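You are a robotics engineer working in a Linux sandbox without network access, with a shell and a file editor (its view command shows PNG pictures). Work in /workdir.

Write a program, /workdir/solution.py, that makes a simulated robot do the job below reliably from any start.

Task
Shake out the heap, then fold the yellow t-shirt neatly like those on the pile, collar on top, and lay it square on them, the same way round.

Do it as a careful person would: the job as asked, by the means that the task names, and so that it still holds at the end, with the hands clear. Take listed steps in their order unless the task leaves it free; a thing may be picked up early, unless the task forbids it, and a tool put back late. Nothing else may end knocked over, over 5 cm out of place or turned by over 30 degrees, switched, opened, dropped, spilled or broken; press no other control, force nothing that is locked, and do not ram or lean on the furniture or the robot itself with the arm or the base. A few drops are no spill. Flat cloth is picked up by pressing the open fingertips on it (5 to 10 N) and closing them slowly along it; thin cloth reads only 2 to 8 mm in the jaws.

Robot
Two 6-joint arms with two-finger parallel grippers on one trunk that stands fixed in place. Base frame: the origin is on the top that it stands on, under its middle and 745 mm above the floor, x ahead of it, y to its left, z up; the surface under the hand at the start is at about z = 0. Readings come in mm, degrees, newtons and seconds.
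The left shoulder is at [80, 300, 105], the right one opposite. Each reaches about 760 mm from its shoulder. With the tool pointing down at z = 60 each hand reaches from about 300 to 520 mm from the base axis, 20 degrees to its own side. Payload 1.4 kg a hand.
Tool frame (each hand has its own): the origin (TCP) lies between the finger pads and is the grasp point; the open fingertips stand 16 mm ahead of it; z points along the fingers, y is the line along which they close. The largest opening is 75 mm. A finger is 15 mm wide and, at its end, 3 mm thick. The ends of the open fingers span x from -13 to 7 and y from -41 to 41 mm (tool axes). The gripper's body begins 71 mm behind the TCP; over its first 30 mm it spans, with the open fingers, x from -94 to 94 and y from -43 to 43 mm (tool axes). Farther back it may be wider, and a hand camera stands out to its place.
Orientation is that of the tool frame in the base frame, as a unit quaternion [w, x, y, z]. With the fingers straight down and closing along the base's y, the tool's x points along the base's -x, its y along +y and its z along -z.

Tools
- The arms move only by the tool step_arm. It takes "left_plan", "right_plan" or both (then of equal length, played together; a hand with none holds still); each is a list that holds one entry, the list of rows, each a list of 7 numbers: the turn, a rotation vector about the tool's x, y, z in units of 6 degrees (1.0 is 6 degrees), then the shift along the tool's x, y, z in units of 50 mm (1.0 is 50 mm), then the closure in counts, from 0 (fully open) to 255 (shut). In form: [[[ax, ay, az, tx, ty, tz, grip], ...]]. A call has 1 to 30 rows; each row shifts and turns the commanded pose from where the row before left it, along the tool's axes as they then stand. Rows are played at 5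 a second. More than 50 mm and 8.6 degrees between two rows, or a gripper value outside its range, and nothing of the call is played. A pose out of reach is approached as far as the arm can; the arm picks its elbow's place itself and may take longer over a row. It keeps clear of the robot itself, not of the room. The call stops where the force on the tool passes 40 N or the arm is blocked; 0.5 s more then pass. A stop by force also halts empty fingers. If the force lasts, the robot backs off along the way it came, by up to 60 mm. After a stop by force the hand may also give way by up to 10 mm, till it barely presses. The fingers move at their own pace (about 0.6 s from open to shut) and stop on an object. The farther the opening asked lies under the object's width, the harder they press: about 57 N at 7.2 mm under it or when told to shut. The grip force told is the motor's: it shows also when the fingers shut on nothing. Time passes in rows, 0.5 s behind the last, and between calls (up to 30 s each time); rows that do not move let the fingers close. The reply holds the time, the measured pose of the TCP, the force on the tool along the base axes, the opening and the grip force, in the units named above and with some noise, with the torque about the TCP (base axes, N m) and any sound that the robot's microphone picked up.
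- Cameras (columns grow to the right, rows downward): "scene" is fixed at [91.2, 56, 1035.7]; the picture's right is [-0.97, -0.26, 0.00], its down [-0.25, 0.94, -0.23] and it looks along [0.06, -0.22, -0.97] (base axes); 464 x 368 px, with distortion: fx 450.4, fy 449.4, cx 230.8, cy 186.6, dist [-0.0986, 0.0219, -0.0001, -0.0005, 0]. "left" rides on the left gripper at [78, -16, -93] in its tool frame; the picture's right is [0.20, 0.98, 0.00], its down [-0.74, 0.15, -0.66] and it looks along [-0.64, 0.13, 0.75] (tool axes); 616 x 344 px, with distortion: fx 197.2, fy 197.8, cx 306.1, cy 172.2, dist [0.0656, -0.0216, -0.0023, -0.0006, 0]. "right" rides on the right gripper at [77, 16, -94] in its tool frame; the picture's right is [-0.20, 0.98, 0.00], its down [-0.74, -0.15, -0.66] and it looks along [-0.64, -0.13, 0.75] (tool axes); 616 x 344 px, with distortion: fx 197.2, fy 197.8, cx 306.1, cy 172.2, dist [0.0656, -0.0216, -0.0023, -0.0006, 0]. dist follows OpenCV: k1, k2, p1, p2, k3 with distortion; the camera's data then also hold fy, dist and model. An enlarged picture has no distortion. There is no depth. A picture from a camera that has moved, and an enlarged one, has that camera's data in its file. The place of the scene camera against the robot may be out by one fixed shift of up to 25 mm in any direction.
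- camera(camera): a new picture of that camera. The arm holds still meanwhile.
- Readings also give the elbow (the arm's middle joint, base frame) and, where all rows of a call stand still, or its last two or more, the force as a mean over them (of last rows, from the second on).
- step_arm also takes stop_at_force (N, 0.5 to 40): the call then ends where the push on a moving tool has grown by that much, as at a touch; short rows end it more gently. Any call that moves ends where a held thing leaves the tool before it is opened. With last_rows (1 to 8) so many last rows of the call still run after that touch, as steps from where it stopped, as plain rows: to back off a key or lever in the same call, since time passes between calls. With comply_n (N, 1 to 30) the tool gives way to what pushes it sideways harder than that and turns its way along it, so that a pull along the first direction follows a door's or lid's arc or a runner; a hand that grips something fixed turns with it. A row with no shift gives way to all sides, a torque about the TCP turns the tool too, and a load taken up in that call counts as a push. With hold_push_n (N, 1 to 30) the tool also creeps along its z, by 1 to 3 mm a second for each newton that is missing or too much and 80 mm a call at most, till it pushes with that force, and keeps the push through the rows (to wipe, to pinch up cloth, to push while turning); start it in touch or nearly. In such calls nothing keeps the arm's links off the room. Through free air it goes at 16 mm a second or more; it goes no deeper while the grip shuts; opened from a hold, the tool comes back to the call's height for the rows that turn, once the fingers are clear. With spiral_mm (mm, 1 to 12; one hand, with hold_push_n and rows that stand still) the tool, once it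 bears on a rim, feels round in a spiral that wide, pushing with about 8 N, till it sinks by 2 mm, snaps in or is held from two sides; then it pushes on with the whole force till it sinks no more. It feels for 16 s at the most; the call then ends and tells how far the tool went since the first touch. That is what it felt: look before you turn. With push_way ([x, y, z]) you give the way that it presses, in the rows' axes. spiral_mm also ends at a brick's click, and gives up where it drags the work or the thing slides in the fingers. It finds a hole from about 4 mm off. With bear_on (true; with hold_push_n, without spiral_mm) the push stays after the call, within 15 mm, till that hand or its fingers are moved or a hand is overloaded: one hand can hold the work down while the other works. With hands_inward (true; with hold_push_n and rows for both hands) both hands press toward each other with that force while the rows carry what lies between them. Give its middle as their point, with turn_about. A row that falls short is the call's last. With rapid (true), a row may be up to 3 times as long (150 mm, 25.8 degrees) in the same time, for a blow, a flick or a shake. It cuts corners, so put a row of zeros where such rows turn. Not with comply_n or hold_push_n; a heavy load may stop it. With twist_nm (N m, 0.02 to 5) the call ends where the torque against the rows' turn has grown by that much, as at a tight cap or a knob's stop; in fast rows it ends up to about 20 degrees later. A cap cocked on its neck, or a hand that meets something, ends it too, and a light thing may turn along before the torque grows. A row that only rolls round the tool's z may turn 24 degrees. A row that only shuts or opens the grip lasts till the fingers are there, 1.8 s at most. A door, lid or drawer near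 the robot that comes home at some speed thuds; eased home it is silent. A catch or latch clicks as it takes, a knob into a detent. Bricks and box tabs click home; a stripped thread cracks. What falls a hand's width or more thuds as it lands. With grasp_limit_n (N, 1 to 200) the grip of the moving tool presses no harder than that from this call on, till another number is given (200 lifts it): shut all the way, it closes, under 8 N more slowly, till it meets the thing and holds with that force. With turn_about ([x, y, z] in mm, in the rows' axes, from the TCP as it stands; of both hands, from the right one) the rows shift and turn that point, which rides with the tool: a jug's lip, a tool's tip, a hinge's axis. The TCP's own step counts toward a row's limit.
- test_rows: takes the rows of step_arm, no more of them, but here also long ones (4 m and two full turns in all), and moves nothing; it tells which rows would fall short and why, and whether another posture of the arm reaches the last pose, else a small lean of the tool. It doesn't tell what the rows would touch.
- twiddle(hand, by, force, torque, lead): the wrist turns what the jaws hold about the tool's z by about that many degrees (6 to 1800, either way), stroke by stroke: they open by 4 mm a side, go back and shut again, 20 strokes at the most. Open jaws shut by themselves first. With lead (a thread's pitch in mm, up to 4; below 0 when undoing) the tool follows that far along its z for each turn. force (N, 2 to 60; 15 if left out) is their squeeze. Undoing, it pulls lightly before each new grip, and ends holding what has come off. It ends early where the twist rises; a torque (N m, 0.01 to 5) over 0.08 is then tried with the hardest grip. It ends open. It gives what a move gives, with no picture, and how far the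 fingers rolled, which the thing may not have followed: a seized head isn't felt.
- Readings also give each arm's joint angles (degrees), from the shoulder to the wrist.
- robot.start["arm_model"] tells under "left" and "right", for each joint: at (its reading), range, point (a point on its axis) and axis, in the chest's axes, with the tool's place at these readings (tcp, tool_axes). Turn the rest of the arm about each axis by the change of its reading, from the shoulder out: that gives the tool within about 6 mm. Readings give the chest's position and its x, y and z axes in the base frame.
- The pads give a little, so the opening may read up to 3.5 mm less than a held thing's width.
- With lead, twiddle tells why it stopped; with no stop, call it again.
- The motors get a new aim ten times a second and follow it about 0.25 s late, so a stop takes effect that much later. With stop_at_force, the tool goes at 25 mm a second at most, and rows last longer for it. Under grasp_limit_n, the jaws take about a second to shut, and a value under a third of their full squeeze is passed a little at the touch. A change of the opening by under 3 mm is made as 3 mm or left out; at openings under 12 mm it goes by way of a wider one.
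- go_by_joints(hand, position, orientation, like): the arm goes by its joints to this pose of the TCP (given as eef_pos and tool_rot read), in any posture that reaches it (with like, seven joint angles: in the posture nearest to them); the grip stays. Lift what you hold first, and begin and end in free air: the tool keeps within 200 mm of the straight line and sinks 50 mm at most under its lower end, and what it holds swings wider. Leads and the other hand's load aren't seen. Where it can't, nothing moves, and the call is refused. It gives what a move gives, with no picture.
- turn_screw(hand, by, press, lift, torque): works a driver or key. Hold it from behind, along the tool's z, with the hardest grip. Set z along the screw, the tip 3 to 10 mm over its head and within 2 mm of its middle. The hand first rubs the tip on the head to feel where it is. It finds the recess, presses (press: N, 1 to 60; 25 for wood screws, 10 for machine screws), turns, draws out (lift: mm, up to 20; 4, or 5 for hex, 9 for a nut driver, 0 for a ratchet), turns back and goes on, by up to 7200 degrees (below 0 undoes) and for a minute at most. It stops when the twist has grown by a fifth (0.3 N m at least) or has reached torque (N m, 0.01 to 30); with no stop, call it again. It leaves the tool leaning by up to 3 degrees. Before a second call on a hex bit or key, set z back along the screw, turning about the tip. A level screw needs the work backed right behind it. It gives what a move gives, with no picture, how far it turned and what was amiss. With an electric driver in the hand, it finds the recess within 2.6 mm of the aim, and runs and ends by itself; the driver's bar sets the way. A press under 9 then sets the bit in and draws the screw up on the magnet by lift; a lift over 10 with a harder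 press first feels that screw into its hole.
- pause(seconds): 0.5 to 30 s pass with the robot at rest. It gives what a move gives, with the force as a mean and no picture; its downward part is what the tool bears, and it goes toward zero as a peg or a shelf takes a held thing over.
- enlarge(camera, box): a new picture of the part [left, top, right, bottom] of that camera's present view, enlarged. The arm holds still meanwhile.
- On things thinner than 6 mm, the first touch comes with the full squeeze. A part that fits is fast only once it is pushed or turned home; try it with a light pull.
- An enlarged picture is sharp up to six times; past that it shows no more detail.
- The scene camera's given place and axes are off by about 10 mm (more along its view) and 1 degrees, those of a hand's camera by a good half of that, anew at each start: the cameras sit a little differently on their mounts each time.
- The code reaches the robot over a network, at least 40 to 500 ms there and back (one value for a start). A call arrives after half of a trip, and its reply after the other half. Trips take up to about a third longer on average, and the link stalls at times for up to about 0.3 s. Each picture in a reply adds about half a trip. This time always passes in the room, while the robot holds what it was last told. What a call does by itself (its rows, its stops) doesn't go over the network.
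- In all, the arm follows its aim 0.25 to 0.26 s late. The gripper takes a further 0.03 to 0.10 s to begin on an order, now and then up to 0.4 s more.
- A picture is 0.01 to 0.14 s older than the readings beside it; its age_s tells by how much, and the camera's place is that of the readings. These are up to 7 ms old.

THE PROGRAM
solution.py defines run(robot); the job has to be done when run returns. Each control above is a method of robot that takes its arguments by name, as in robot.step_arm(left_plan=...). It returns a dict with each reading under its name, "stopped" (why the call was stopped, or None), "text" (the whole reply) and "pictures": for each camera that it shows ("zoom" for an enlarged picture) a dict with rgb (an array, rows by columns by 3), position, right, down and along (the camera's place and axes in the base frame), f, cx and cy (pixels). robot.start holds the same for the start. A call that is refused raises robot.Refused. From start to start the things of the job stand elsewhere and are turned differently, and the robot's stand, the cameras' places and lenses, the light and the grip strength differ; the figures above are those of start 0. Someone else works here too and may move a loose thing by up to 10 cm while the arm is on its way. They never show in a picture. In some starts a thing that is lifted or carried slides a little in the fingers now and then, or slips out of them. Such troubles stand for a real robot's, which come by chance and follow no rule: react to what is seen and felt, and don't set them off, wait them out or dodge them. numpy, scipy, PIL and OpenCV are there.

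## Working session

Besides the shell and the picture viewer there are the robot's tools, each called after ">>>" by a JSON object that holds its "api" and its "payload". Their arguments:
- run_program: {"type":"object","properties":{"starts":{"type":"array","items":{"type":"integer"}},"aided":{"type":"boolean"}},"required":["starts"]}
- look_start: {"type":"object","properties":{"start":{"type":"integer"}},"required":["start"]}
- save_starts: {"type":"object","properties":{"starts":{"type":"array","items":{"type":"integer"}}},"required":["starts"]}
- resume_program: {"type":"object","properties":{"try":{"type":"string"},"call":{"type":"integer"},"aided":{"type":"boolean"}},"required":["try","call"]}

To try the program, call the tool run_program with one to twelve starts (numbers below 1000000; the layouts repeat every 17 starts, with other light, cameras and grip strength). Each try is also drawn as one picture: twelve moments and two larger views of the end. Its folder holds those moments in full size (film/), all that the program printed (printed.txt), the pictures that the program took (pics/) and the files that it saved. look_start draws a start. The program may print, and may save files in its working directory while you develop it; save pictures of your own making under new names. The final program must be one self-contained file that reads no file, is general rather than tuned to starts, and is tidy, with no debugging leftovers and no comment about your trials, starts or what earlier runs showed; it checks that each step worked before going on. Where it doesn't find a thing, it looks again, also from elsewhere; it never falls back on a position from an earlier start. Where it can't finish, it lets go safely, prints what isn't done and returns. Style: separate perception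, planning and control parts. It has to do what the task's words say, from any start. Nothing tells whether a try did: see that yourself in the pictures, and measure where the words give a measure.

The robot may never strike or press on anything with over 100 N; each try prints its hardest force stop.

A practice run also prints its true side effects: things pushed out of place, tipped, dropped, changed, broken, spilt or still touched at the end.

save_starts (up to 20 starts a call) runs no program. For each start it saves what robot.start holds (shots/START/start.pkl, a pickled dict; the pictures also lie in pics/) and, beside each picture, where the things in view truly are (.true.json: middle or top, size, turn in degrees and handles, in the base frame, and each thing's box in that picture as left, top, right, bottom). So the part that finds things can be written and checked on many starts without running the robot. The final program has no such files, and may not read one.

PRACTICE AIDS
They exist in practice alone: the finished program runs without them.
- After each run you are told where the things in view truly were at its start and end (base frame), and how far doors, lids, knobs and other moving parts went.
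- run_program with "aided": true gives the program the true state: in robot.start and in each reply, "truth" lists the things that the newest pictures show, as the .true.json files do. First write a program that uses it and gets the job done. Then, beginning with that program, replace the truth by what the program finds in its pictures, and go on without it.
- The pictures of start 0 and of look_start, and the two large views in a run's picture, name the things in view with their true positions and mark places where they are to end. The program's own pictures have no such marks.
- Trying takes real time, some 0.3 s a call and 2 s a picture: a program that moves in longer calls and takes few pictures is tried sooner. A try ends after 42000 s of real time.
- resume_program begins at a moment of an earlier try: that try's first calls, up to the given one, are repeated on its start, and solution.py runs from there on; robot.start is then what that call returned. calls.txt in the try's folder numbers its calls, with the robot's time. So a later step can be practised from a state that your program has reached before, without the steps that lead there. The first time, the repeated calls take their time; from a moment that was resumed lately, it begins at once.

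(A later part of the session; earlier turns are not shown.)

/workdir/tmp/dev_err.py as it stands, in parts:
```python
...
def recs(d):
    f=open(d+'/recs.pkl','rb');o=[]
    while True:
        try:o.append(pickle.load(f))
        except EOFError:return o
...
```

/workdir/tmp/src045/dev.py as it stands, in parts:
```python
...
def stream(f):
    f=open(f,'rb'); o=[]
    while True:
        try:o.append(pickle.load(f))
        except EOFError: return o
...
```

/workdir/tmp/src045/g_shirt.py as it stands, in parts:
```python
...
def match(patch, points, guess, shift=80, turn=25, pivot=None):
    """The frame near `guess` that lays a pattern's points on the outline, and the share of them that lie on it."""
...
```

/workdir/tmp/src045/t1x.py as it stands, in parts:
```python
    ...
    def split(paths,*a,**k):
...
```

View /workdir/tmp/a.png

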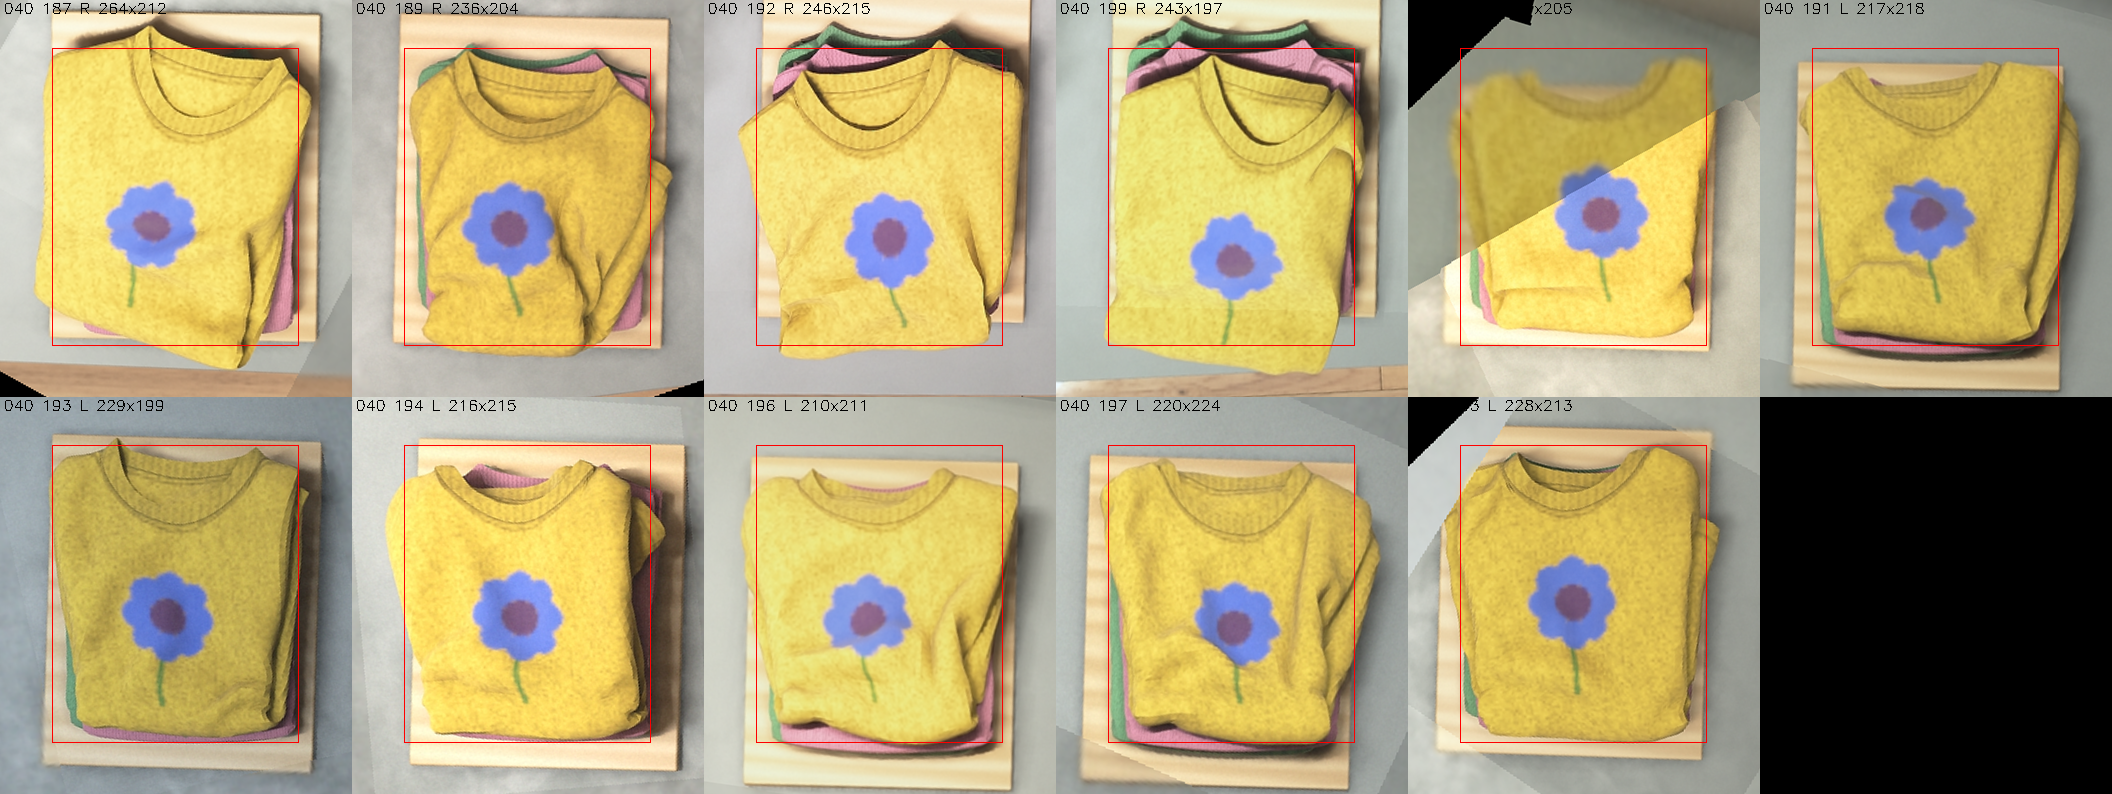

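```bash
cd /workdir/tmp; sed -n 1,60p u1.py | cut -c1-220; python u1.py 045 233,236,240,234,238,239 t1
```

```text
# u1.py RUN starts KIND(h2|t1) [scale] : finger tracks of the first pinch on the map before it
from lm import *
from c_reach import *
from scipy.spatial.transform import Rotation
sc=float(sys.argv[4]) if len(sys.argv)>4 else 2.2; ims=[]
def tools(d):
    off=[k for k in stream(d+'/keep.pkl') if k[1]=='state']; R={r[0]:r for r in stream(d+'/recs.pkl')}
    def at(n,h):
        r=R[n][3]; o=[k for k in off if k[0]<=n][-1][2]
        p,a=offset_tool(h,np.array(r[h+'_eef_pos']),Rotation.from_quat(r[h+'_tool_rot'],scalar_first=True).as_matrix(),o[h]); return p,a,r[h+'_finger_gap'],np.array(r[h+'_contact_force'])
    return R,at
def takes(d):
    L=open(d+'/log.txt').read().split('\n'); n=0; out=[]
    for l in L:
        if l[:1].isdigit(): n=int(l.split()[0])
        elif l.startswith('# take'): out.append([n,[]])
        elif l.startswith('# pinched'): out[-1][1].append((n,l.split()[2],l))
    return out
if __name__=='__main__':
  for s in sys.argv[2].split(','):
    s,k=(s+':0').split(':')[:2]; run=sys.argv[1]
    if '/' in s: run,s=s.split('/')
    d=f'/workdir/runs/{run}_start{s}'; R,at=tools(d); M=stream(d+'/maps.pkl')
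    T=[t for t in takes(d) if any(x in t[1][0][2] for x in dict(h2=('SlantScoop',' Scoop 45'),t1=(' Scoop 48',))[sys.argv[3]])][int(k)]
    m=[m for m in M if int(m[0][4:7])<=T[0] and m[0][8:-4] in('side','tuck','half')][-1]; t=load(d+'/'+m[0])
    c=np.mean([at(T[1][0][0],h)[0][:2] for h in SIDE],0).round().astype(int); x0,x1,y0,y1=c[0]-115,c[0]+115,c[1]-80,c[1]+80
    if side_of(int(s))<0: x0,x1,y0,y1=c[0]-80,c[0]+80,c[1]-115,c[1]+115
    im=cv2.resize(np.ascontiguousarray(t.rgb[x0+140:x1+140,y0+900:y1+900][::-1,::-1,::-1]),None,fx=sc,fy=sc,interpolation=cv2.INTER_CUBIC)
    px=lambda p:(int((y1-p[1]-.5)*sc),int((x1-p[0]-.5)*sc)); txt=[f'{run} {s}']
    for h in SIDE:
        ends=[p for p in T[1] if p[1]==h]; n0=T[0]
        for j,(n1,_,l) in enumerate(ends):
            ns=[n for n in range(n0+1,n1+1) if R[n][1]=='step_arm' and h+'_plan' in R[n][2]]; n0=n1; o=''
            for n in ns:
                p,a,g,F=at(n,h); tips=[np.array([p+16*a[:,2]+sg*(g/2)*a[:,1]+x*a[:,0] for x in(-10,5)]) for sg in(1,-1)]
                if min(q[:,2].min() for q in tips)>14: continue
                tips.sort(key=lambda q:-lookup(Cloth([t]).inside,q.mean(0)[:2]) if 0 else 0)
                for q in tips: cv2.line(im,px(q[0]),px(q[1]),((0,0,255),(255,0,0))[j],2 if n==n1 else 1); cv2.circle(im,px(q[q[:,2].argmin()]),2,((0,0,255),(255,0,0))[j],-1)
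                o+=' [g%.0f z%.0f/%.0f F%.0f]'%(g,tips[0][:,2].min(),tips[1][:,2].min(),F[2])
            txt.append(h[0]+' '+l.split('gap')[1].split()[0]); print(s,h[0],o,l[l.index('lag'):])
    for i,x in enumerate(txt): cv2.putText(im,x,(3,13+14*i),0,.45,(0,0,0),1)
    ims.append(im)
  n=min(len(ims),int(sys.argv[5]) if len(sys.argv)>5 else 4)
  while len(ims)%n: ims.append(ims[0]*0)
  cv2.imwrite('a.png',np.vstack([np.hstack(ims[i:i+n]) for i in range(0,len(ims),n)]))
233 l  [g49 z6/-1 F3] [g49 z4/-3 F8] [g49 z4/-3 F8] [g30 z0/-4 F17] [g30 z-0/-4 F15] [g30 z0/-3 F6] [g4 z-1/-2 F3] lag -4.9 gap 4.2 [ 4.2 -3.6  1.9]
233 l  [g12 z1/-2 F2] [g60 z8/-2 F6] [g60 z8/-3 F8] [g60 z7/-3 F13] [g38 z1/-5 F27] [g38 z0/-4 F21] [g38 z2/-3 F10] [g4 z2/1 F3] lag -6.2 gap 4.5 [ 9.7 -9.3  4.1]
233 r  [g49 z-2/6 F2] [g49 z-2/5 F13] [g30 z-3/3 F16] [g7 z0/2 F12] lag -6.2 gap 7.3 [6.1 2.3 2.4]
236 l  [g49 z6/-1 F1] [g49 z4/-3 F6] [g49 z3/-3 F11] [g30 z-1/-4 F18] [g30 z-1/-4 F17] [g31 z-2/-3 F13] [g30 z1/-2 F3] [g3 z-1/-2 F0] lag -5.9 gap 2.6 [ 5.5 -2.3  1.6]
236 l  [g12 z1/-2 F2] [g60 z9/-2 F2] [g60 z7/-3 F10] [g38 z1/-4 F21] [g38 z1/-4 F16] [g38 z0/-3 F13] [g38 z3/-3 F9] [g5 z0/-1 F0] lag -4.0 gap 4.8 [ 7.7 -6.8  2.3]
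236 r  [g48 z0/7 F3] [g48 z-2/5 F6] [g48 z-2/5 F9] [g29 z-3/2 F17] [g28 z-3/3 F7] [g8 z-1/1 F11] lag -4.4 gap 7.5 [4.5 2.2 1.4]
240 l  [g50 z2/-4 F22] [g50 z3/-3 F14] [g31 z-1/-4 F23] [g30 z-1/-4 F16] [g3 z-1/-2 F12] lag 3.9 gap 3.2 [ -7.3 -12.6   1.8]
240 l  [g12 z-0/-3 F9] [g12 z11/9 F-1] [g61 z0/-6 F27] [g61 z3/-3 F20] [g61 z3/-3 F14] [g38 z-2/-5 F27] [g38 z-2/-4 F22] [g38 z-2/-3 F16] [g38 z-1/-2 F8] [g2 z-2/-2 F8] lag 14.8 gap 1.6 [-11.2  -5.8   0.9]
240 r  [g49 z-2/6 F1] [g49 z-3/4 F9] [g31 z-4/3 F11] [g7 z-0/1 F8] lag -4.8 gap 6.7 [4.8 0.3 1.5]
234 l  [g48 z6/-1 F1] [g48 z3/-3 F5] [g48 z3/-4 F9] [g30 z1/-5 F12] [g8 z0/-2 F7] lag -6.9 gap 7.6 [ 5.4 -8.7  2.1]
234 r  [g49 z-1/6 F1] [g49 z-4/3 F2] [g49 z-5/2 F12] [g28 z-6/-0 F17] [g7 z-3/-1 F11] lag -6.7 gap 6.9 [ 6.5  2.1 -1. ]
238 l  [g50 z5/-2 F5] [g47 z5/-2 F8] [g28 z3/-3 F10] [g6 z4/2 F5] lag -4.3 gap 5.8 [ 3.9 -5.9  6.4]
238 r  [g49 z-0/7 F1] [g49 z-3/4 F7] [g49 z-4/4 F9] [g30 z-4/2 F16] [g6 z-0/1 F12] lag -9.8 gap 6.4 [9.5 2.5 1.6]
239 l  [g48 z-0/-5 F22] [g48 z0/-4 F13] [g30 z-0/-5 F16] [g6 z-1/-2 F14] lag 5.1 gap 6.0 [-10.2 -12.9   1.8]
239 r  [g48 z-0/7 F0] [g48 z-3/4 F7] [g48 z-4/3 F9] [g28 z-5/1 F17] [g8 z-2/1 F10] lag -7.1 gap 7.5 [7.5 1.3 0.6]
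```

View /workdir/tmp/a.png

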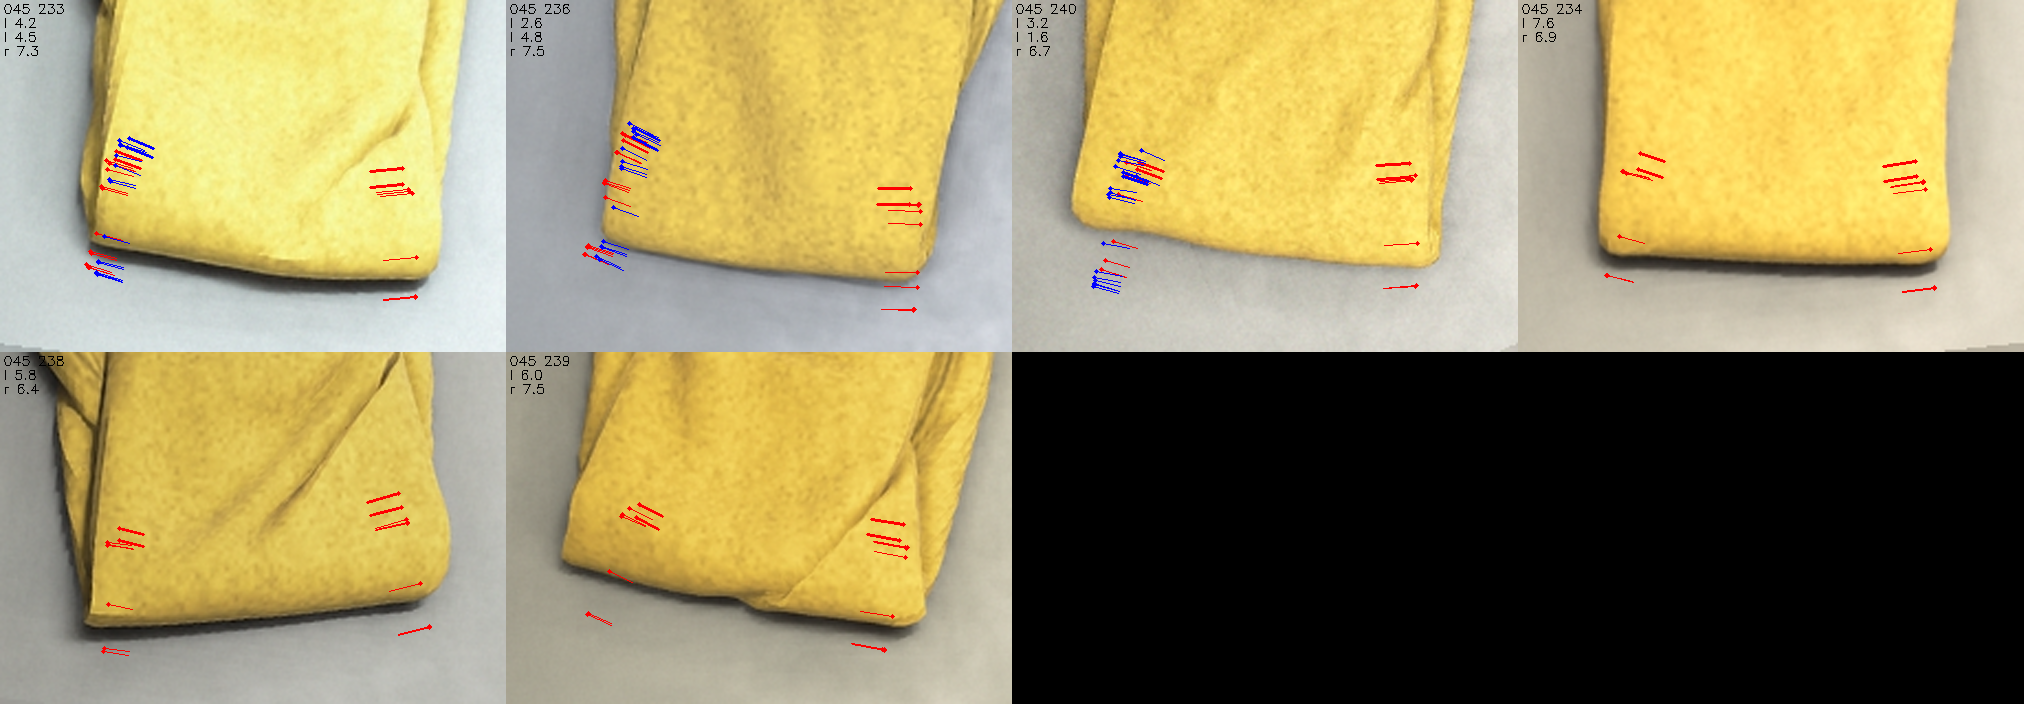

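```bash
cd /workdir/tmp; cat x5.py; python x5.py 045 12 2>&1 | cut -c1-260 | head -50; cat ../src/e_arms.py
```

```text
# per segment between resets: residual before/after fitting one rigid transform
from lm import *
from scipy.spatial.transform import Rotation as Ro
def rd(r,h): return np.array(r[h+'_eef_pos']),Ro.from_quat(r[h+'_tool_rot'],scalar_first=True)
def go(p,R,rows):
    for a in rows: p=p+R.apply(np.array(a[3:6])*50); R=R*Ro.from_rotvec(np.array(a[:3])*6,degrees=True)
    return p,R
for d in sorted(glob.glob(f'/workdir/runs/{sys.argv[1]}_start*')):
    aim={}; seg={h:[] for h in SIDE}; segs=[]; kind={}
    def close(h,k):
        if len(seg[h])>=int(sys.argv[2]): segs.append((h,kind.get(h),seg[h]))
        seg[h]=[]; kind[h]=k
    for n,name,kw,r in stream(d+'/recs.pkl'):
        if name=='go_by_joints': close(kw['hand'],'joints%d'%n); aim[kw['hand']]=(np.array(kw['position']),Ro.from_quat(kw['orientation'],scalar_first=True))
        if name!='step_arm': continue
        for h in SIDE:
            if h+'_plan' not in kw: continue
            if h not in aim or r['stopped'] or 'out of reach' in r['text'] or 'hold_push_n' in kw: close(h,'stop%d'%n); aim[h]=rd(r,h); continue
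            aim[h]=go(*aim[h],kw[h+'_plan'][0]); p,R=rd(r,h)
            if p[2]>50 and (r[h+'_finger_gap']>20 or r[h+'_finger_gap']<.3) and len(kw[h+'_plan'][0])>2: seg[h].append((aim[h][0],p,(R*aim[h][1].inv()).as_rotvec(degrees=True)))
    for h in SIDE: close(h,None)
    for h,k,s in segs:
        a,p,w=(np.array(x) for x in zip(*s)); D=Ro.from_rotvec(w.mean(0),degrees=True); res=p-D.apply(a); res-=res.mean(0)
        print(d[14:],h[0],k,len(s),'mean',(p-a).mean(0),'rms %.1f -> %.1f'%(np.sqrt(((p-a)**2).sum(1).mean()),np.sqrt((res**2).sum(1).mean())),'turn',w.mean(0),'sd',w.std(0))
045_start233 r joints84 33 mean [-0.1 -0.   0.7] rms 2.6 -> 2.5 turn [-0.1 -0.1 -0. ] sd [0.3 0.4 0.3]
045_start233 l joints83 42 mean [ 0.  -0.3  0.4] rms 2.5 -> 2.4 turn [ 0.  -0.1 -0. ] sd [0.3 0.4 0.2]
045_start234 r joints86 33 mean [ 0.3 -0.4  0.5] rms 2.6 -> 2.5 turn [ 0.   0.1 -0.1] sd [0.2 0.3 0.3]
045_start234 l joints85 41 mean [ 0.4 -0.6  0.6] rms 2.6 -> 2.4 turn [ 0.  -0.1  0. ] sd [0.3 0.3 0.2]
045_start235 l joints68 25 mean [-0.7  0.4 -0.5] rms 2.6 -> 2.4 turn [0.  0.  0.1] sd [0.3 0.3 0.3]
045_start235 r joints69 25 mean [ 0.1 -0.4  0.2] rms 2.7 -> 2.7 turn [-0.1 -0.1 -0. ] sd [0.3 0.3 0.3]
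045_start235 l joints210 13 mean [-0.2  0.4  0.4] rms 2.4 -> 2.3 turn [-0.  -0.   0.1] sd [0.3 0.2 0.2]
045_start235 r joints211 19 mean [0.5 0.5 0.3] rms 2.2 -> 2.1 turn [ 0.  -0.1 -0. ] sd [0.3 0.3 0.2]
045_start235 l joints293 13 mean [ 0.1 -0.4  0.4] rms 3.0 -> 2.9 turn [-0.1 -0.  -0. ] sd [0.3 0.2 0.3]
045_start236 r joints58 33 mean [-0.4 -0.5  0.4] rms 3.3 -> 3.2 turn [-0.  -0.  -0.1] sd [0.3 0.3 0.3]
045_start236 l joints57 41 mean [0.5 0.2 1.6] rms 3.6 -> 3.1 turn [-0.  -0.2 -0. ] sd [0.3 0.3 0.3]
045_start237 l joints60 33 mean [-0.6  0.3  0.8] rms 3.1 -> 2.9 turn [ 0.1 -0.1  0. ] sd [0.2 0.2 0.3]
045_start237 r joints61 39 mean [-0.1 -0.4  0.4] rms 2.6 -> 2.5 turn [-0.  -0.1  0. ] sd [0.3 0.3 0.3]
045_start237 l joints248 12 mean [-0.1  0.2 -0.9] rms 2.9 -> 2.7 turn [-0.1  0.  -0. ] sd [0.2 0.2 0.3]
045_start238 l joints75 29 mean [-0.1 -0.5 -0.3] rms 2.3 -> 2.2 turn [ 0.1 -0.1  0. ] sd [0.3 0.3 0.3]
045_start238 r joints76 27 mean [ 0.3 -0.5 -0. ] rms 1.9 -> 1.8 turn [-0.1 -0.1  0. ] sd [0.2 0.3 0.2]
045_start238 l joints231 14 mean [-0.6  0.   0.3] rms 2.0 -> 2.1 turn [-0.2 -0.3  0.1] sd [0.2 0.3 0.2]
045_start239 r joints62 32 mean [ 0.2 -0.4  0.1] rms 2.4 -> 2.4 turn [ 0.1 -0.  -0. ] sd [0.3 0.3 0.3]
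045_start239 l joints38 40 mean [-2.6 -1.2 -4.2] rms 10.9 -> 9.1 turn [ 0.   0.5 -0.6] sd [0.4 1.6 0.5]
045_start240 r joints69 32 mean [0.3 0.6 0.5] rms 3.3 -> 3.1 turn [-0.1 -0.  -0. ] sd [0.3 0.3 0.3]
045_start240 l joints68 41 mean [-2.1 -0.1 -4.6] rms 9.9 -> 8.4 turn [ 0.2  1.  -0.1] sd [0.4 1.7 0.3]
045_start241 l joints66 32 mean [-0.3  0.2  0. ] rms 3.8 -> 3.8 turn [ 0.  -0.1  0. ] sd [0.3 0.3 0.3]
045_start241 r joints67 39 mean [ 0.4 -0.3  0.2] rms 3.3 -> 3.2 turn [ 0.  -0.1  0.1] sd [0.3 0.3 0.2]
045_start242 l joints66 45 mean [-1.  -0.2  0.4] rms 3.0 -> 2.8 turn [0.  0.1 0.1] sd [0.3 0.3 0.3]
045_start242 r joints67 68 mean [-0.4  0.4  0.2] rms 2.7 -> 2.6 turn [ 0.  -0.1  0.1] sd [0.3 0.3 0.2]
045_start242 l joints390 12 mean [-1.6 -0.9 -0.9] rms 3.1 -> 2.4 turn [-0.1  0.  -0. ] sd [0.2 0.2 0.3]
045_start244 l joints26 39 mean [-0.7  1.2  0.5] rms 3.3 -> 1.9 turn [0.5 0.4 0. ] sd [0.2 0.3 0.2]
045_start244 r joints46 41 mean [ 0.1 -0.2  0.5] rms 2.0 -> 1.8 turn [ 0.1 -0.2 -0.2] sd [0.3 0.3 0.3]
045_start245 l joints57 37 mean [-0.7  0.3  0.4] rms 2.4 -> 2.2 turn [ 0.1 -0.1  0.1] sd [0.3 0.4 0.3]
045_start245 r joints58 53 mean [0.6 0.2 0.4] rms 2.0 -> 1.8 turn [-0.  -0.2  0.1] sd [0.3 0.3 0.2]
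from c_reach import *
# =============================================================================
# Control: the arms
# =============================================================================


class Arms:
    """Keeps the commanded poses of both hands and plays planned paths."""

    def __init__(self, robot):
        self.robot = robot
        self.cell = Cell()
        self.reading = robot.start
        self.aim = {hand: self.read(hand) for hand in SIDE}
        self.now = {hand: self.true_pose(hand, self.aim[hand], 0.0) for hand in SIDE}
        self.opening = {hand: OPEN for hand in SIDE}
        self.way_back, self.adrift = {}, set(SIDE)

    def read(self, hand):
        """The TCP and the tool's axes as the motors tell them."""
        return (np.array(self.reading[hand + "_eef_pos"]),
                Rotation.from_quat(self.reading[hand + "_tool_rot"], scalar_first=True).as_matrix())

    def true_pose(self, hand, tool, near_spin):
        return pose_from_axes(*offset_tool(hand, *tool, self.cell.offsets[hand]), near_spin)

    def measured(self, hand):
        return self.true_pose(hand, self.read(hand), self.now[hand][3])

    def set_offsets(self, offsets):
        self.cell.offsets = offsets
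        self.now = {hand: self.true_pose(hand, self.aim[hand], self.now[hand][3]) for hand in SIDE}

    def gap(self, hand):
        return self.reading[hand + "_finger_gap"]

    def holds(self, hand):
        return self.opening[hand] == 0 and self.gap(hand) >= EMPTY_GAP

    def force(self, hand):
        return np.array(self.reading[hand + "_contact_force"])

    def move(self, keys, pace=70.0, firm=(), opening=None, turn_pace=20.0, **options):
        """Moves the hands through their key poses, `pace` mm a row."""
        paths = self.cell.rows(self.now, keys, firm, pace, turn_pace)
        if paths is None:
            raise NoWay(f"no clear path for the {' and '.join(keys)} hand")
        self.play(paths, opening, **options)

    def play(self, paths, opening=None, **options):
        """Plays paths that begin at the present poses; `opening` gives a hand one opening, or one a row."""
        count = len(next(iter(paths.values()))) - 1
        gaps = {hand: np.broadcast_to((opening or {}).get(hand, self.opening[hand]), count) for hand in paths}
        done, restarts, holding = 0, 0, list(filter(self.holds, paths))
        while done < count:
            part = {hand: np.vstack([self.now[hand], path[done + 1:done + 25]]) for hand, path in paths.items()}
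            played, trouble = self.send(part, {hand: gaps[hand][done:done + 24] for hand in paths}, options)
            done += played
            self.way_back = {hand: np.vstack([self.now[hand], path[max(done - 1, 0)::-1]]) for hand, path in paths.items()}
            if any(self.opening[hand] == 0 and not self.holds(hand) for hand in holding):
                raise Slipped("the shirt slipped from the fingers")
            if trouble and "left the tool" in trouble and restarts < 5:
                restarts += 1
            elif trouble and "stop_at_force" in options:
                return
            elif trouble and "out of reach" in trouble and restarts < 5:
                restarts, done = restarts + 1, done + 1
            elif trouble:
                if "blocked" in trouble:
                    self.send({hand: path[:3] for hand, path in self.way_back.items()},
                              {hand: np.full(2, self.opening[hand]) for hand in paths}, {})
                raise (Bumped if "force" in trouble or "blocked" in trouble else Setback)(trouble)

    def send(self, paths, gaps, options):
        """One call of step_arm: gives the number of rows that were played in full, and what cut it short."""
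        cuts = np.ceil(spacing(paths, 140.0, 18.0) * 0.8 + 1e-6)
        for path in paths.values():
            turns = Rotation.from_matrix(tool_axes(path))
            cuts = np.maximum.reduce([cuts, np.ceil(np.degrees((turns[:-1].inv() * turns[1:]).magnitude()) / 23.5),
                                      np.ceil(np.linalg.norm(np.diff(path[:, :3], axis=0), axis=1) / 140.0)])
        cuts = cuts[np.cumsum(cuts) <= 30]
        ticks = np.interp(np.arange(cuts.sum() + 1), np.r_[0, np.cumsum(cuts)], np.arange(len(cuts) + 1))
        rows, aims = {}, {}
        for hand, path in paths.items():
            path = resample(path, ticks)
            points, axes = offset_tool(hand, path[:, :3], tool_axes(path), -self.cell.offsets[hand])
            points[0], axes[0] = self.aim[hand]
            aims[hand], turns = list(zip(points, axes)), Rotation.from_matrix(axes)
            rows[hand] = np.c_[(turns[:-1].inv() * turns[1:]).as_rotvec(degrees=True) / 6.0,
                               turns[:-1].inv().apply(np.diff(points, axis=0)) / 50.0,
                               np.round(255 * (1 - np.clip(gaps[hand][ticks[:-1].astype(int)] / OPEN, 0, 1)))]
        every = np.vstack(list(rows.values()))
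        if np.linalg.norm(every[:, :3], axis=1).max() > 1.42 or np.linalg.norm(every[:, 3:6], axis=1).max() > 0.99:
            options = dict(options, rapid=True)
        self.reading = self.robot.step_arm(**{hand + "_plan": [part.tolist()] for hand, part in rows.items()}, **options)
        short = "; ".join(line for line in self.reading["text"].splitlines() if "out of reach" in line)
        trouble = self.reading["stopped"] or short
        row = re.search(r"row (\d+)", trouble)
        last = min(int(row.group(1)), len(ticks) - 1) if row else len(ticks) - 1
        played = int(ticks[last - bool(trouble)])
        for hand, path in paths.items():
            if self.reading["stopped"] or hand + " hand" in short:
                self.aim[hand], self.now[hand] = self.read(hand), self.measured(hand)
                self.adrift.add(hand)
            else:
                self.aim[hand], self.now[hand] = aims[hand][last], resample(path, [ticks[last]])[0]
            self.opening[hand] = float(gaps[hand][min(played, len(cuts) - 1)])
        return played, trouble

    def follow(self, legs, opening):
        """Plays paths through free air, where an aim that is only roughly known can be put right."""
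        for paths in legs:
            self.play(paths, opening)
        for hand in sorted(self.adrift.intersection(set().union(*legs))):
            self.settle(hand)

    def grip(self, opening, **options):
        self.play({hand: np.tile(self.now[hand], (2, 1)) for hand in opening}, opening, **options)

    def settle(self, hand):
        """Sets the robot's aim to the one kept here. Rows are relative, so the two part at a stop and while the hand pushes."""
        tcp, axes = self.aim[hand]
        try:
            self.reading = self.robot.go_by_joints(
                hand=hand, position=tcp.tolist(), orientation=Rotation.from_matrix(axes).as_quat(scalar_first=True).tolist(),
                like=self.reading[hand + "_joint angles"])
            self.adrift.discard(hand)
        except self.robot.Refused as refusal:
            self.robot.note('refused', refusal)  # DEV
            self.aim[hand] = (self.read(hand)[0], axes)
            self.now[hand] = self.true_pose(hand, self.aim[hand], self.now[hand][3])
            self.adrift.add(hand)
```

```bash
cd /workdir/tmp; cat > x6.py <<'EOF'
# x6.py RUN start hand : residual per call
from lm import *
from scipy.spatial.transform import Rotation as Ro
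def rd(r,h): return np.array(r[h+'_eef_pos']),Ro.from_quat(r[h+'_tool_rot'],scalar_first=True)
def go(p,R,rows):
    for a in rows: p=p+R.apply(np.array(a[3:6])*50); R=R*Ro.from_rotvec(np.array(a[:3])*6,degrees=True)
    return p,R
d=f'/workdir/runs/{sys.argv[1]}_start{sys.argv[2]}'; h=sys.argv[3]; aim=None; lo,hi=(int(x) for x in sys.argv[4:6])
for n,name,kw,r in stream(d+'/recs.pkl'):
    if name=='go_by_joints' and kw['hand']==h: aim=(np.array(kw['position']),Ro.from_quat(kw['orientation'],scalar_first=True)); tag='joints'
    elif name=='step_arm' and h+'_plan' in kw:
        if aim is None or r['stopped'] or 'out of reach' in r['text'] or 'hold_push_n' in kw: aim=rd(r,h); tag='STOP '+str(r['stopped'])
        else: aim=go(*aim,kw[h+'_plan'][0]); tag='rows %d'%len(kw[h+'_plan'][0])
    else: continue
    p,R=rd(r,h)
    if lo<=n<=hi: print(n,tag,aim[0].round(),'res',(p-aim[0]).round(1),(R*aim[1].inv()).as_rotvec(degrees=True).round(1),'gap',r[h+'_finger_gap'],np.round(r[h+'_joint angles']).astype(int),[l[:150] for l in r['text'].split('\n') if not re.match(r'\s*(time_s|left_|right_|chest|$)',l)][:2] if len(sys.argv)>6 else '')
EOF
sed -i '2a import re' x6.py; python x6.py 045 239 left 100 290 | cut -c1-170 | awk 'NR%2==0' | head -70
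```

```text
102 rows 7 [452. 308. 125.] res [-0.3 -2.6  2.2] [-0.3 -0.7 -0.6] gap 75.0 [ -2 -14   0 144 -20  88   1] 
129 rows 4 [483. 106.  19.] res [-0.3  0.9  3.1] [ 0.2 -0.4 -0.1] gap 37.0 [ 26  45   0  65  63  80 -56] 
132 rows 1 [483. 106.  12.] res [-0.3  0.8  6.5] [ 0.2 -0.4 -0.2] gap 37.0 [ 26  45   0  66  62  80 -56] 
134 rows 4 [466. 104.  11.] res [ 3.2 -0.7  6.8] [ 0.1 -1.4 -0.2] gap 2.5 [ 26  47   0  62  68  77 -57] 
136 rows 19 [192. 151.  22.] res [ 3.2 -1.3  2.5] [-0.8 -1.1 -0.9] gap 2.5 [ 38 -24   0 148  38  67 -48] 
138 rows 3 [168. 152.  65.] res [ 0.   1.6 -1.9] [ 0.3 -0.4 -0.4] gap 33.0 [ 14  -4   0 136  72  32 -91] 
145 rows 11 [200. -80. 112.] res [-3.2 -0.4 -3.2] [-0.1  0.1 -0.5] gap 75.0 [60 28  0 75 72 80 67] 
149 rows 6 [136. -91. 142.] res [-1.5  1.  -1.8] [ 0.7  0.1 -0.1] gap 75.0 [60 26  0 83 61 36 -9] 
153 rows 2 [ 161. -128.   98.] res [-0.8 -1.7 -0.9] [ 0.   0.2 -0.1] gap 75.0 [ 87  19   0  96  35 111 -29] 
157 rows 14 [252. 203.  89.] res [-0.9  0.5 -0.9] [ 0.4 -0.8 -0.5] gap 75.0 [-18 -30   0 155  36  41  61] 
180 rows 14 [ 161. -166.   84.] res [-3.  -0.4  2.1] [-0.4 -0.2 -0.6] gap 47.0 [69 44  0 55 78 79 97] 
183 rows 1 [ 162. -167.   16.] res [-6.6  0.5  6.4] [-0.6  0.9 -0.3] gap 47.0 [69 45  0 69 64 78 97] 
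186 rows 4 [ 151. -148.   15.] res [-5.6 -5.   7.4] [-2.1  1.3 -0.2] gap 2.8 [69 44  0 70 67 76 97] 
193 rows 3 [170.   8.  48.] res [-1.9  1.2 -2.8] [ 0.  -0.3  0.2] gap 40.5 [ 48 -11   0 156 -17  52  23] 
197 rows 10 [454. 306. 131.] res [-3.  -0.3  0.7] [-0.4 -0.4 -0.5] gap 40.5 [ -2 -15   0 144 -19  88  -3] 
205 rows 4 [469. 193.  19.] res [-0.8 -0.9  2.8] [ 0.1 -0.5 -0.2] gap 37.5 [14 40  0 73 60 90  7] 
207 rows 1 [469. 193.  11.] res [-1.2 -0.9  5.2] [-0.1 -0.5 -0.1] gap 37.5 [14 40  0 74 59 89  7] 
209 rows 4 [467. 175.  10.] res [-2.4  1.8  5.9] [ 0.1 -0.1 -0.4] gap 2.5 [14 40  0 75 58 83  6] 
216 rows 3 [436. -82.  45.] res [-2.  -2.6  0.5] [-0.2 -0.1 -0.9] gap 40.8 [ 52  46   0  61  48 120  47] 
220 rows 10 [454. 306. 131.] res [0.2 1.5 1.5] [-0.2 -0.7 -0. ] gap 40.8 [ -2 -14   0 143 -19  88  -3] 
226 rows 4 [145.  44.  23.] res [-2.1  0.6  1.6] [ 0.   0.1 -0.4] gap 47.8 [ 63 -19   0 150  14  66 -44] 
228 rows 2 [165.  37.  25.] res [-15.6   6.1  -2. ] [ 0.8  4.  -1.2] gap 29.5 [ 62 -19   0 151  13  65 -44] 
243 rows 14 [530.  21.  42.] res [-13.8  -7.7 -16.7] [-1.3  3.1 -2.2] gap 2.8 [ 26  45   0  69  38  58 -46] 
250 rows 3 [579.  35.  89.] res [-12.5  -4.3 -29.5] [ 0.1  4.  -1.3] gap 50.5 [ 23  45   0  65  34  63 -46] 
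267 rows 5 [454. 306. 131.] res [ -1.8  -3.3 -16.3] [ 0.2  3.2 -1.4] gap 50.5 [ -1 -12   0 143 -17  88  -4] 
273 rows 4 [395.  65.  23.] res [-11.2  -5.6  -3.6] [-2.1  2.8 -1.8] gap 47.5 [ 27  22   0 106  39  53 -83] 
276 rows 2 [408.  60.  26.] res [-14.3  -6.9  -6.7] [-2.   3.3 -2.2] gap 30.5 [ 27  21   0 108  32  53 -81] 
280 rows 24 [ 408. -181.  127.] res [-13.1  -3.2 -14.4] [-0.1  3.8 -1.7] gap 4.5 [ 52  32   0  88   1  70 -27] 
285 rows 3 [ 482. -175.  102.] res [-15.7  -9.3 -15.7] [-1.3  3.4 -1.7] gap 52.0 [ 47  49   0  58  23  72 -34] 
289 rows 10 [454. 306. 131.] res [ -1.3  -0.6 -16.2] [ 0.5  3.2 -1.4] gap 52.0 [ -2 -12   0 142 -17  87  -4] 
```

```bash
cd /workdir/tmp; python x6.py 045 239 left 224 245 t | cut -c1-420; echo; python x6.py 045 240 left 220 245 t | cut -c1-420; grep -nE -A22 '^226 ' ../runs/045_start239/log.txt | cut -c1-260
```

```text
224 rows 11 [146.  47.  83.] res [-3.4  0.2  2.1] [-0.  -0.1 -0.5] gap 47.8 [ 46 -24   0 147  23  34 -51] ["left joints allow a turn about the tool's z of: [60.0, -190.0]", "right joints allow a turn about the tool's z of: [170.0, -80.0]"]
226 rows 4 [145.  44.  23.] res [-2.1  0.6  1.6] [ 0.   0.1 -0.4] gap 47.8 [ 63 -19   0 150  14  66 -44] ["left joints allow a turn about the tool's z of: [70.0, -180.0]", "right joints allow a turn about the tool's z of: [170.0, -80.0]"]
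227 rows 2 [159.  39.  23.] res [-15.8   7.7  -2.1] [ 1.4  4.2 -1.4] gap 29.5 [ 63 -20   0 152  13  66 -43] ["left joints allow a turn about the tool's z of: [70.0, -180.0]", "right joints allow a turn about the tool's z of: [170.0, -80.0]"]
228 rows 2 [165.  37.  25.] res [-15.6   6.1  -2. ] [ 0.8  4.  -1.2] gap 29.5 [ 62 -19   0 151  13  65 -44] ["left joints allow a turn about the tool's z of: [70.0, -180.0]", "right joints allow a turn about the tool's z of: [170.0, -80.0]"]
231 rows 4 [166.  36.  22.] res [-13.1  -0.1   2.6] [-0.9  3.2 -1.7] gap 3.0 [ 62 -19   0 152   9  66 -44] ["left joints allow a turn about the tool's z of: [70.0, -180.0]", "right joints allow a turn about the tool's z of: [170.0, -80.0]"]
243 rows 14 [530.  21.  42.] res [-13.8  -7.7 -16.7] [-1.3  3.1 -2.2] gap 2.8 [ 26  45   0  69  38  58 -46] ["left joints allow a turn about the tool's z of: [70.0, -170.0]", "right joints allow a turn about the tool's z of: [170.0, -60.0]"]

221 rows 11 [147.  78.  73.] res [1.5 0.  0.1] [-0.2  0.1 -0.1] gap 47.9 [ 42 -24   0 144  37  40 -54] ["left joints allow a turn about the tool's z of: [60.0, -190.0]", "right joints allow a turn about the tool's z of: [160.0, -90.0]"]
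223 rows 4 [149.  80.  12.] res [-2.3 -1.   1.4] [-0.1  0.7  0.1] gap 47.9 [ 56 -20   0 151  22  62 -45] ["left joints allow a turn about the tool's z of: [70.0, -180.0]", "right joints allow a turn about the tool's z of: [160.0, -90.0]"]
225 rows 2 [162.  75.  10.] res [-11.3   0.8   0.3] [ 0.4  3.6 -0.5] gap 29.3 [ 56 -20   0 152  19  63 -44] ["left joints allow a turn about the tool's z of: [70.0, -180.0]", "right joints allow a turn about the tool's z of: [160.0, -90.0]"]
228 rows 4 [169.  72.   8.] res [-10.4  -5.5   4. ] [-1.6  3.3 -0.8] gap 2.9 [ 56 -19   0 152  16  62 -44] ["left joints allow a turn about the tool's z of: [70.0, -180.0]", "right joints allow a turn about the tool's z of: [160.0, -80.0]"]
231 rows 14 [533.  35.  29.] res [ -8.2  -7.5 -15.3] [-1.1  2.5 -1.6] gap 2.3 [ 24  45   0  73  32  60 -32] ["left joints allow a turn about the tool's z of: [80.0, -150.0]", "right joints allow a turn about the tool's z of: [160.0, -80.0]"]
235 rows 3 [555.  44.  30.] res [-11.8  -8.8 -17.5] [-1.5  3.6 -0.8] gap 50.0 [ 22  50   0  65  37  59 -32] ["left joints allow a turn about the tool's z of: [80.0, -150.0]", "right joints allow a turn about the tool's z of: [160.0, -70.0]"]
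238 rows 3 [582.  55.  73.] res [ -9.3  -6.3 -28.6] [-0.   3.9 -0.8] gap 50.0 [ 21  44   0  70  28  65 -32] ["left joints allow a turn about the tool's z of: [80.0, -150.0]", "right joints allow a turn about the tool's z of: [160.0, -70.0]"]
239 rows 8 [443. 313. 111.] res [ -1.7   0.  -15.9] [ 0.8  3.5 -0.3] gap 50.0 [ -2 -12   0 143 -13  89   1] ["left joints allow a turn about the tool's z of: [120.0, -120.0]", "right joints allow a turn about the tool's z of: [120.0, -120.0]"]
264:226 step_arm real=1196 t=303.7 left_plan=4 right_plan=4 rapid=True | l [143.3, 45.0, 24.4] F=[1, 4, 12] gap=47.8 | r [153.4, -80.3, 21.7] F=[0, -2, 15] gap=47.2
265-227 step_arm real=1206 t=304.8 left_plan=2 right_plan=2 | l [142.7, 47.0, 20.4] F=[-3, 12, 20] gap=29.5 | r [147.3, -83.2, 18.2] F=[-7, -5, 20] gap=29.8
266-# mid left 2.3 18.8 short 16.6 [-3.3 11.6 19.6] 29.5
267-# mid right 1.0 23.3 short 22.4 [-6.6 -4.6 20.2] 29.8
268-228 step_arm real=1216 t=305.9 left_plan=2 right_plan=2 | l [149.2, 43.1, 23.0] F=[-4, 7, 14] gap=29.5 | r [150.0, -82.0, 19.6] F=[-10, -4, 19] gap=29.5
269-# mid left 2.3 17.9 short 9.0 [-4.2  7.3 13.7] 29.5
270-# mid right 1.0 29.8 short 19.9 [-9.5 -4.4 19. ] 29.5
271-229 step_arm real=1233 t=307.9 right_plan=2 | r [180.2, -72.9, 24.1] F=[0, 0, 0] gap=29.0 STOP stopped in row 2 (right hand): the held thing left the tool; the commanded pose is now the
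272-230 step_arm real=1241 t=308.9 right_plan=1 | r [182.9, -70.7, 23.3] F=[-1, -1, 0] gap=29.0
273-# mid left 2.3 16.9 short 8.0 [0.1 1.5 2. ] 29.0
274-# mid right 1.0 1.2 short -16.7 [-1.1 -1.   0.2] 29.0
275-231 step_arm real=1255 t=310.3 left_plan=4 right_plan=4 | l [152.9, 36.4, 25.0] F=[2, 0, 3] gap=3.0 | r [179.0, -70.4, 22.4] F=[2, 0, 4] gap=2.8
276-# pinched left Scoop 45 lag 13.0 gap 3.0 [-14.   -0.4   5.9]
277-# pinched right Scoop 45 lag -4.4 gap 2.8 [3.8 2.8 4.9]
278-232 step_arm real=1267 t=311.4 right_plan=1 | r [178.3, -71.4, 22.0] F=[0, 1, 0] gap=11.8
279-233 step_arm real=1278 t=312.6 right_plan=2 | r [176.9, -74.1, 45.0] F=[1, 0, -1] gap=11.8
280-234 step_arm real=1289 t=313.9 right_plan=1 | r [160.3, -75.2, 82.7] F=[1, 0, -1] gap=59.2
281-235 go_by_joints real=1295 t=314.8 hand=right position=[157.59453339683714, -76.05256880970666, 83.08463193732172] orientation=[-0.18513333314594843, 0.7750026752068111, -0.5908519249317596, -0.12645356928529838] like=[66.5, -20.9, 0.0, 132.5, 43.6, 81.7, 
282-236 step_arm real=1306 t=316.3 right_plan=4 | r [157.5, -75.7, 23.8] F=[0, -4, 16] gap=59.0
283-237 step_arm real=1317 t=317.4 right_plan=2 | r [150.3, -79.5, 18.7] F=[-8, -8, 25] gap=37.5
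284-# mid right 0.6 24.3 short 23.7 [-7.9 -7.9 24.8] 37.5
285-238 step_arm real=1327 t=318.5 right_plan=2 | r [152.2, -79.0, 19.7] F=[-9, -6, 20] gap=37.8
286-# mid right 0.6 32.4 short 22.3 [-8.9 -6.1 19.9] 37.8
```

```bash
cd /workdir/tmp; python - <<'EOF'
from lm import *
for s,ns in ((239,(227,228,229,230,231)),(240,(224,225,226,227,228))):
  for n,name,kw,r in stream(f'/workdir/runs/045_start{s}/recs.pkl'):
    if n in ns:
        print(s,n,name,{k:np.round(v,2).tolist() for k,v in kw.items()}); print('   ',r['stopped'],[l[:300] for l in r['text'].split('\n') if not l.startswith(('left_','right_','chest','time_s')) and 'joints allow' not in l])
EOF
```

```text
239 227 step_arm {'left_plan': [[[-0.53, 0.01, 0.19, 0.01, 0.17, 0.02, 118.0], [-0.18, 0.01, 0.06, 0.02, 0.11, 0.02, 155.0]]], 'right_plan': [[[0.55, -0.0, -0.12, 0.01, -0.17, 0.02, 118.0], [0.19, -0.0, -0.04, 0.01, -0.11, 0.03, 155.0]]]}
    None []
239 228 step_arm {'left_plan': [[[0.0, 0.0, 0.0, -0.02, 0.01, -0.03, 155.0], [-0.0, 0.01, 0.0, 0.01, 0.13, 0.01, 155.0]]], 'right_plan': [[[0.0, 0.0, 0.0, -0.01, -0.01, -0.03, 155.0], [0.0, -0.0, -0.0, 0.0, -0.18, 0.02, 155.0]]]}
    None []
239 229 step_arm {'right_plan': [[[0.0, 0.0, 0.0, -0.01, -0.01, -0.03, 155.0], [0.0, -0.0, -0.0, 0.0, -0.16, 0.01, 155.0]]]}
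    stopped in row 2 (right hand): the held thing left the tool; the commanded pose is now the measured one ['stopped in row 2 (right hand): the held thing left the tool; the commanded pose is now the measured one']
239 230 step_arm {'right_plan': [[[0.13, -0.02, -0.11, -0.02, -0.09, 0.02, 155.0]]]}
    None []
239 231 step_arm {'left_plan': [[[-0.13, 0.0, 0.05, 0.02, 0.05, 0.02, 191.0], [-0.04, 0.0, 0.02, 0.01, 0.02, 0.02, 226.0], [0.0, -0.0, -0.0, 0.01, -0.03, 0.01, 255.0], [0.0, -0.0, -0.0, 0.0, -0.03, -0.0, 255.0]]], 'right_plan': [[[0.14, -0.0, -0.03, 0.01, -0.0, 0.02, 191.0], [0.05, -0.0, -0.01, 0.01, 0.03, 0.01, 226.0], [-0.0, 0.0, 0.0, 0.0, 0.08, 0.0, 255.0], [-0.0, 0.0, 0.0, 0.0, 0.08, -0.0, 255.0]]]}
    None []
240 224 step_arm {'right_plan': [[[0.0, 0.0, 0.0, 0.02, 0.0, 0.05, 94.0]]]}
    None []
240 225 step_arm {'left_plan': [[[-0.53, -0.04, 0.18, 0.0, 0.17, 0.03, 118.0], [-0.17, -0.01, 0.06, 0.0, 0.11, 0.03, 155.0]]], 'right_plan': [[[0.56, -0.01, -0.11, 0.0, -0.17, 0.03, 118.0], [0.19, -0.01, -0.03, 0.0, -0.11, 0.03, 155.0]]]}
    None []
240 226 step_arm {'right_plan': [[[0.0, 0.0, 0.0, -0.01, -0.01, -0.03, 155.0], [0.0, -0.01, 0.0, -0.01, -0.17, 0.01, 155.0]]]}
    stopped in row 2 (right hand): the held thing left the tool; the commanded pose is now the measured one ['stopped in row 2 (right hand): the held thing left the tool; the commanded pose is now the measured one']
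240 227 step_arm {'right_plan': [[[0.98, 0.02, -0.37, -0.01, -0.4, 0.04, 155.0]]]}
    None []
240 228 step_arm {'left_plan': [[[-0.13, -0.01, 0.04, 0.01, 0.09, 0.02, 191.0], [-0.04, -0.0, 0.01, 0.01, 0.05, 0.02, 226.0], [0.0, -0.0, -0.0, 0.0, 0.01, 0.01, 255.0], [0.0, -0.0, -0.0, -0.0, 0.0, 0.0, 255.0]]], 'right_plan': [[[0.14, -0.0, -0.03, 0.01, -0.05, 0.02, 191.0], [0.05, -0.0, -0.01, 0.01, -0.01, 0.02, 226.0], [-0.0, 0.0, -0.0, 0.01, 0.03, 0.01, 255.0], [-0.0, 0.0, -0.0, 0.0, 0.04, -0.0, 255.0]]]}
    None []
```

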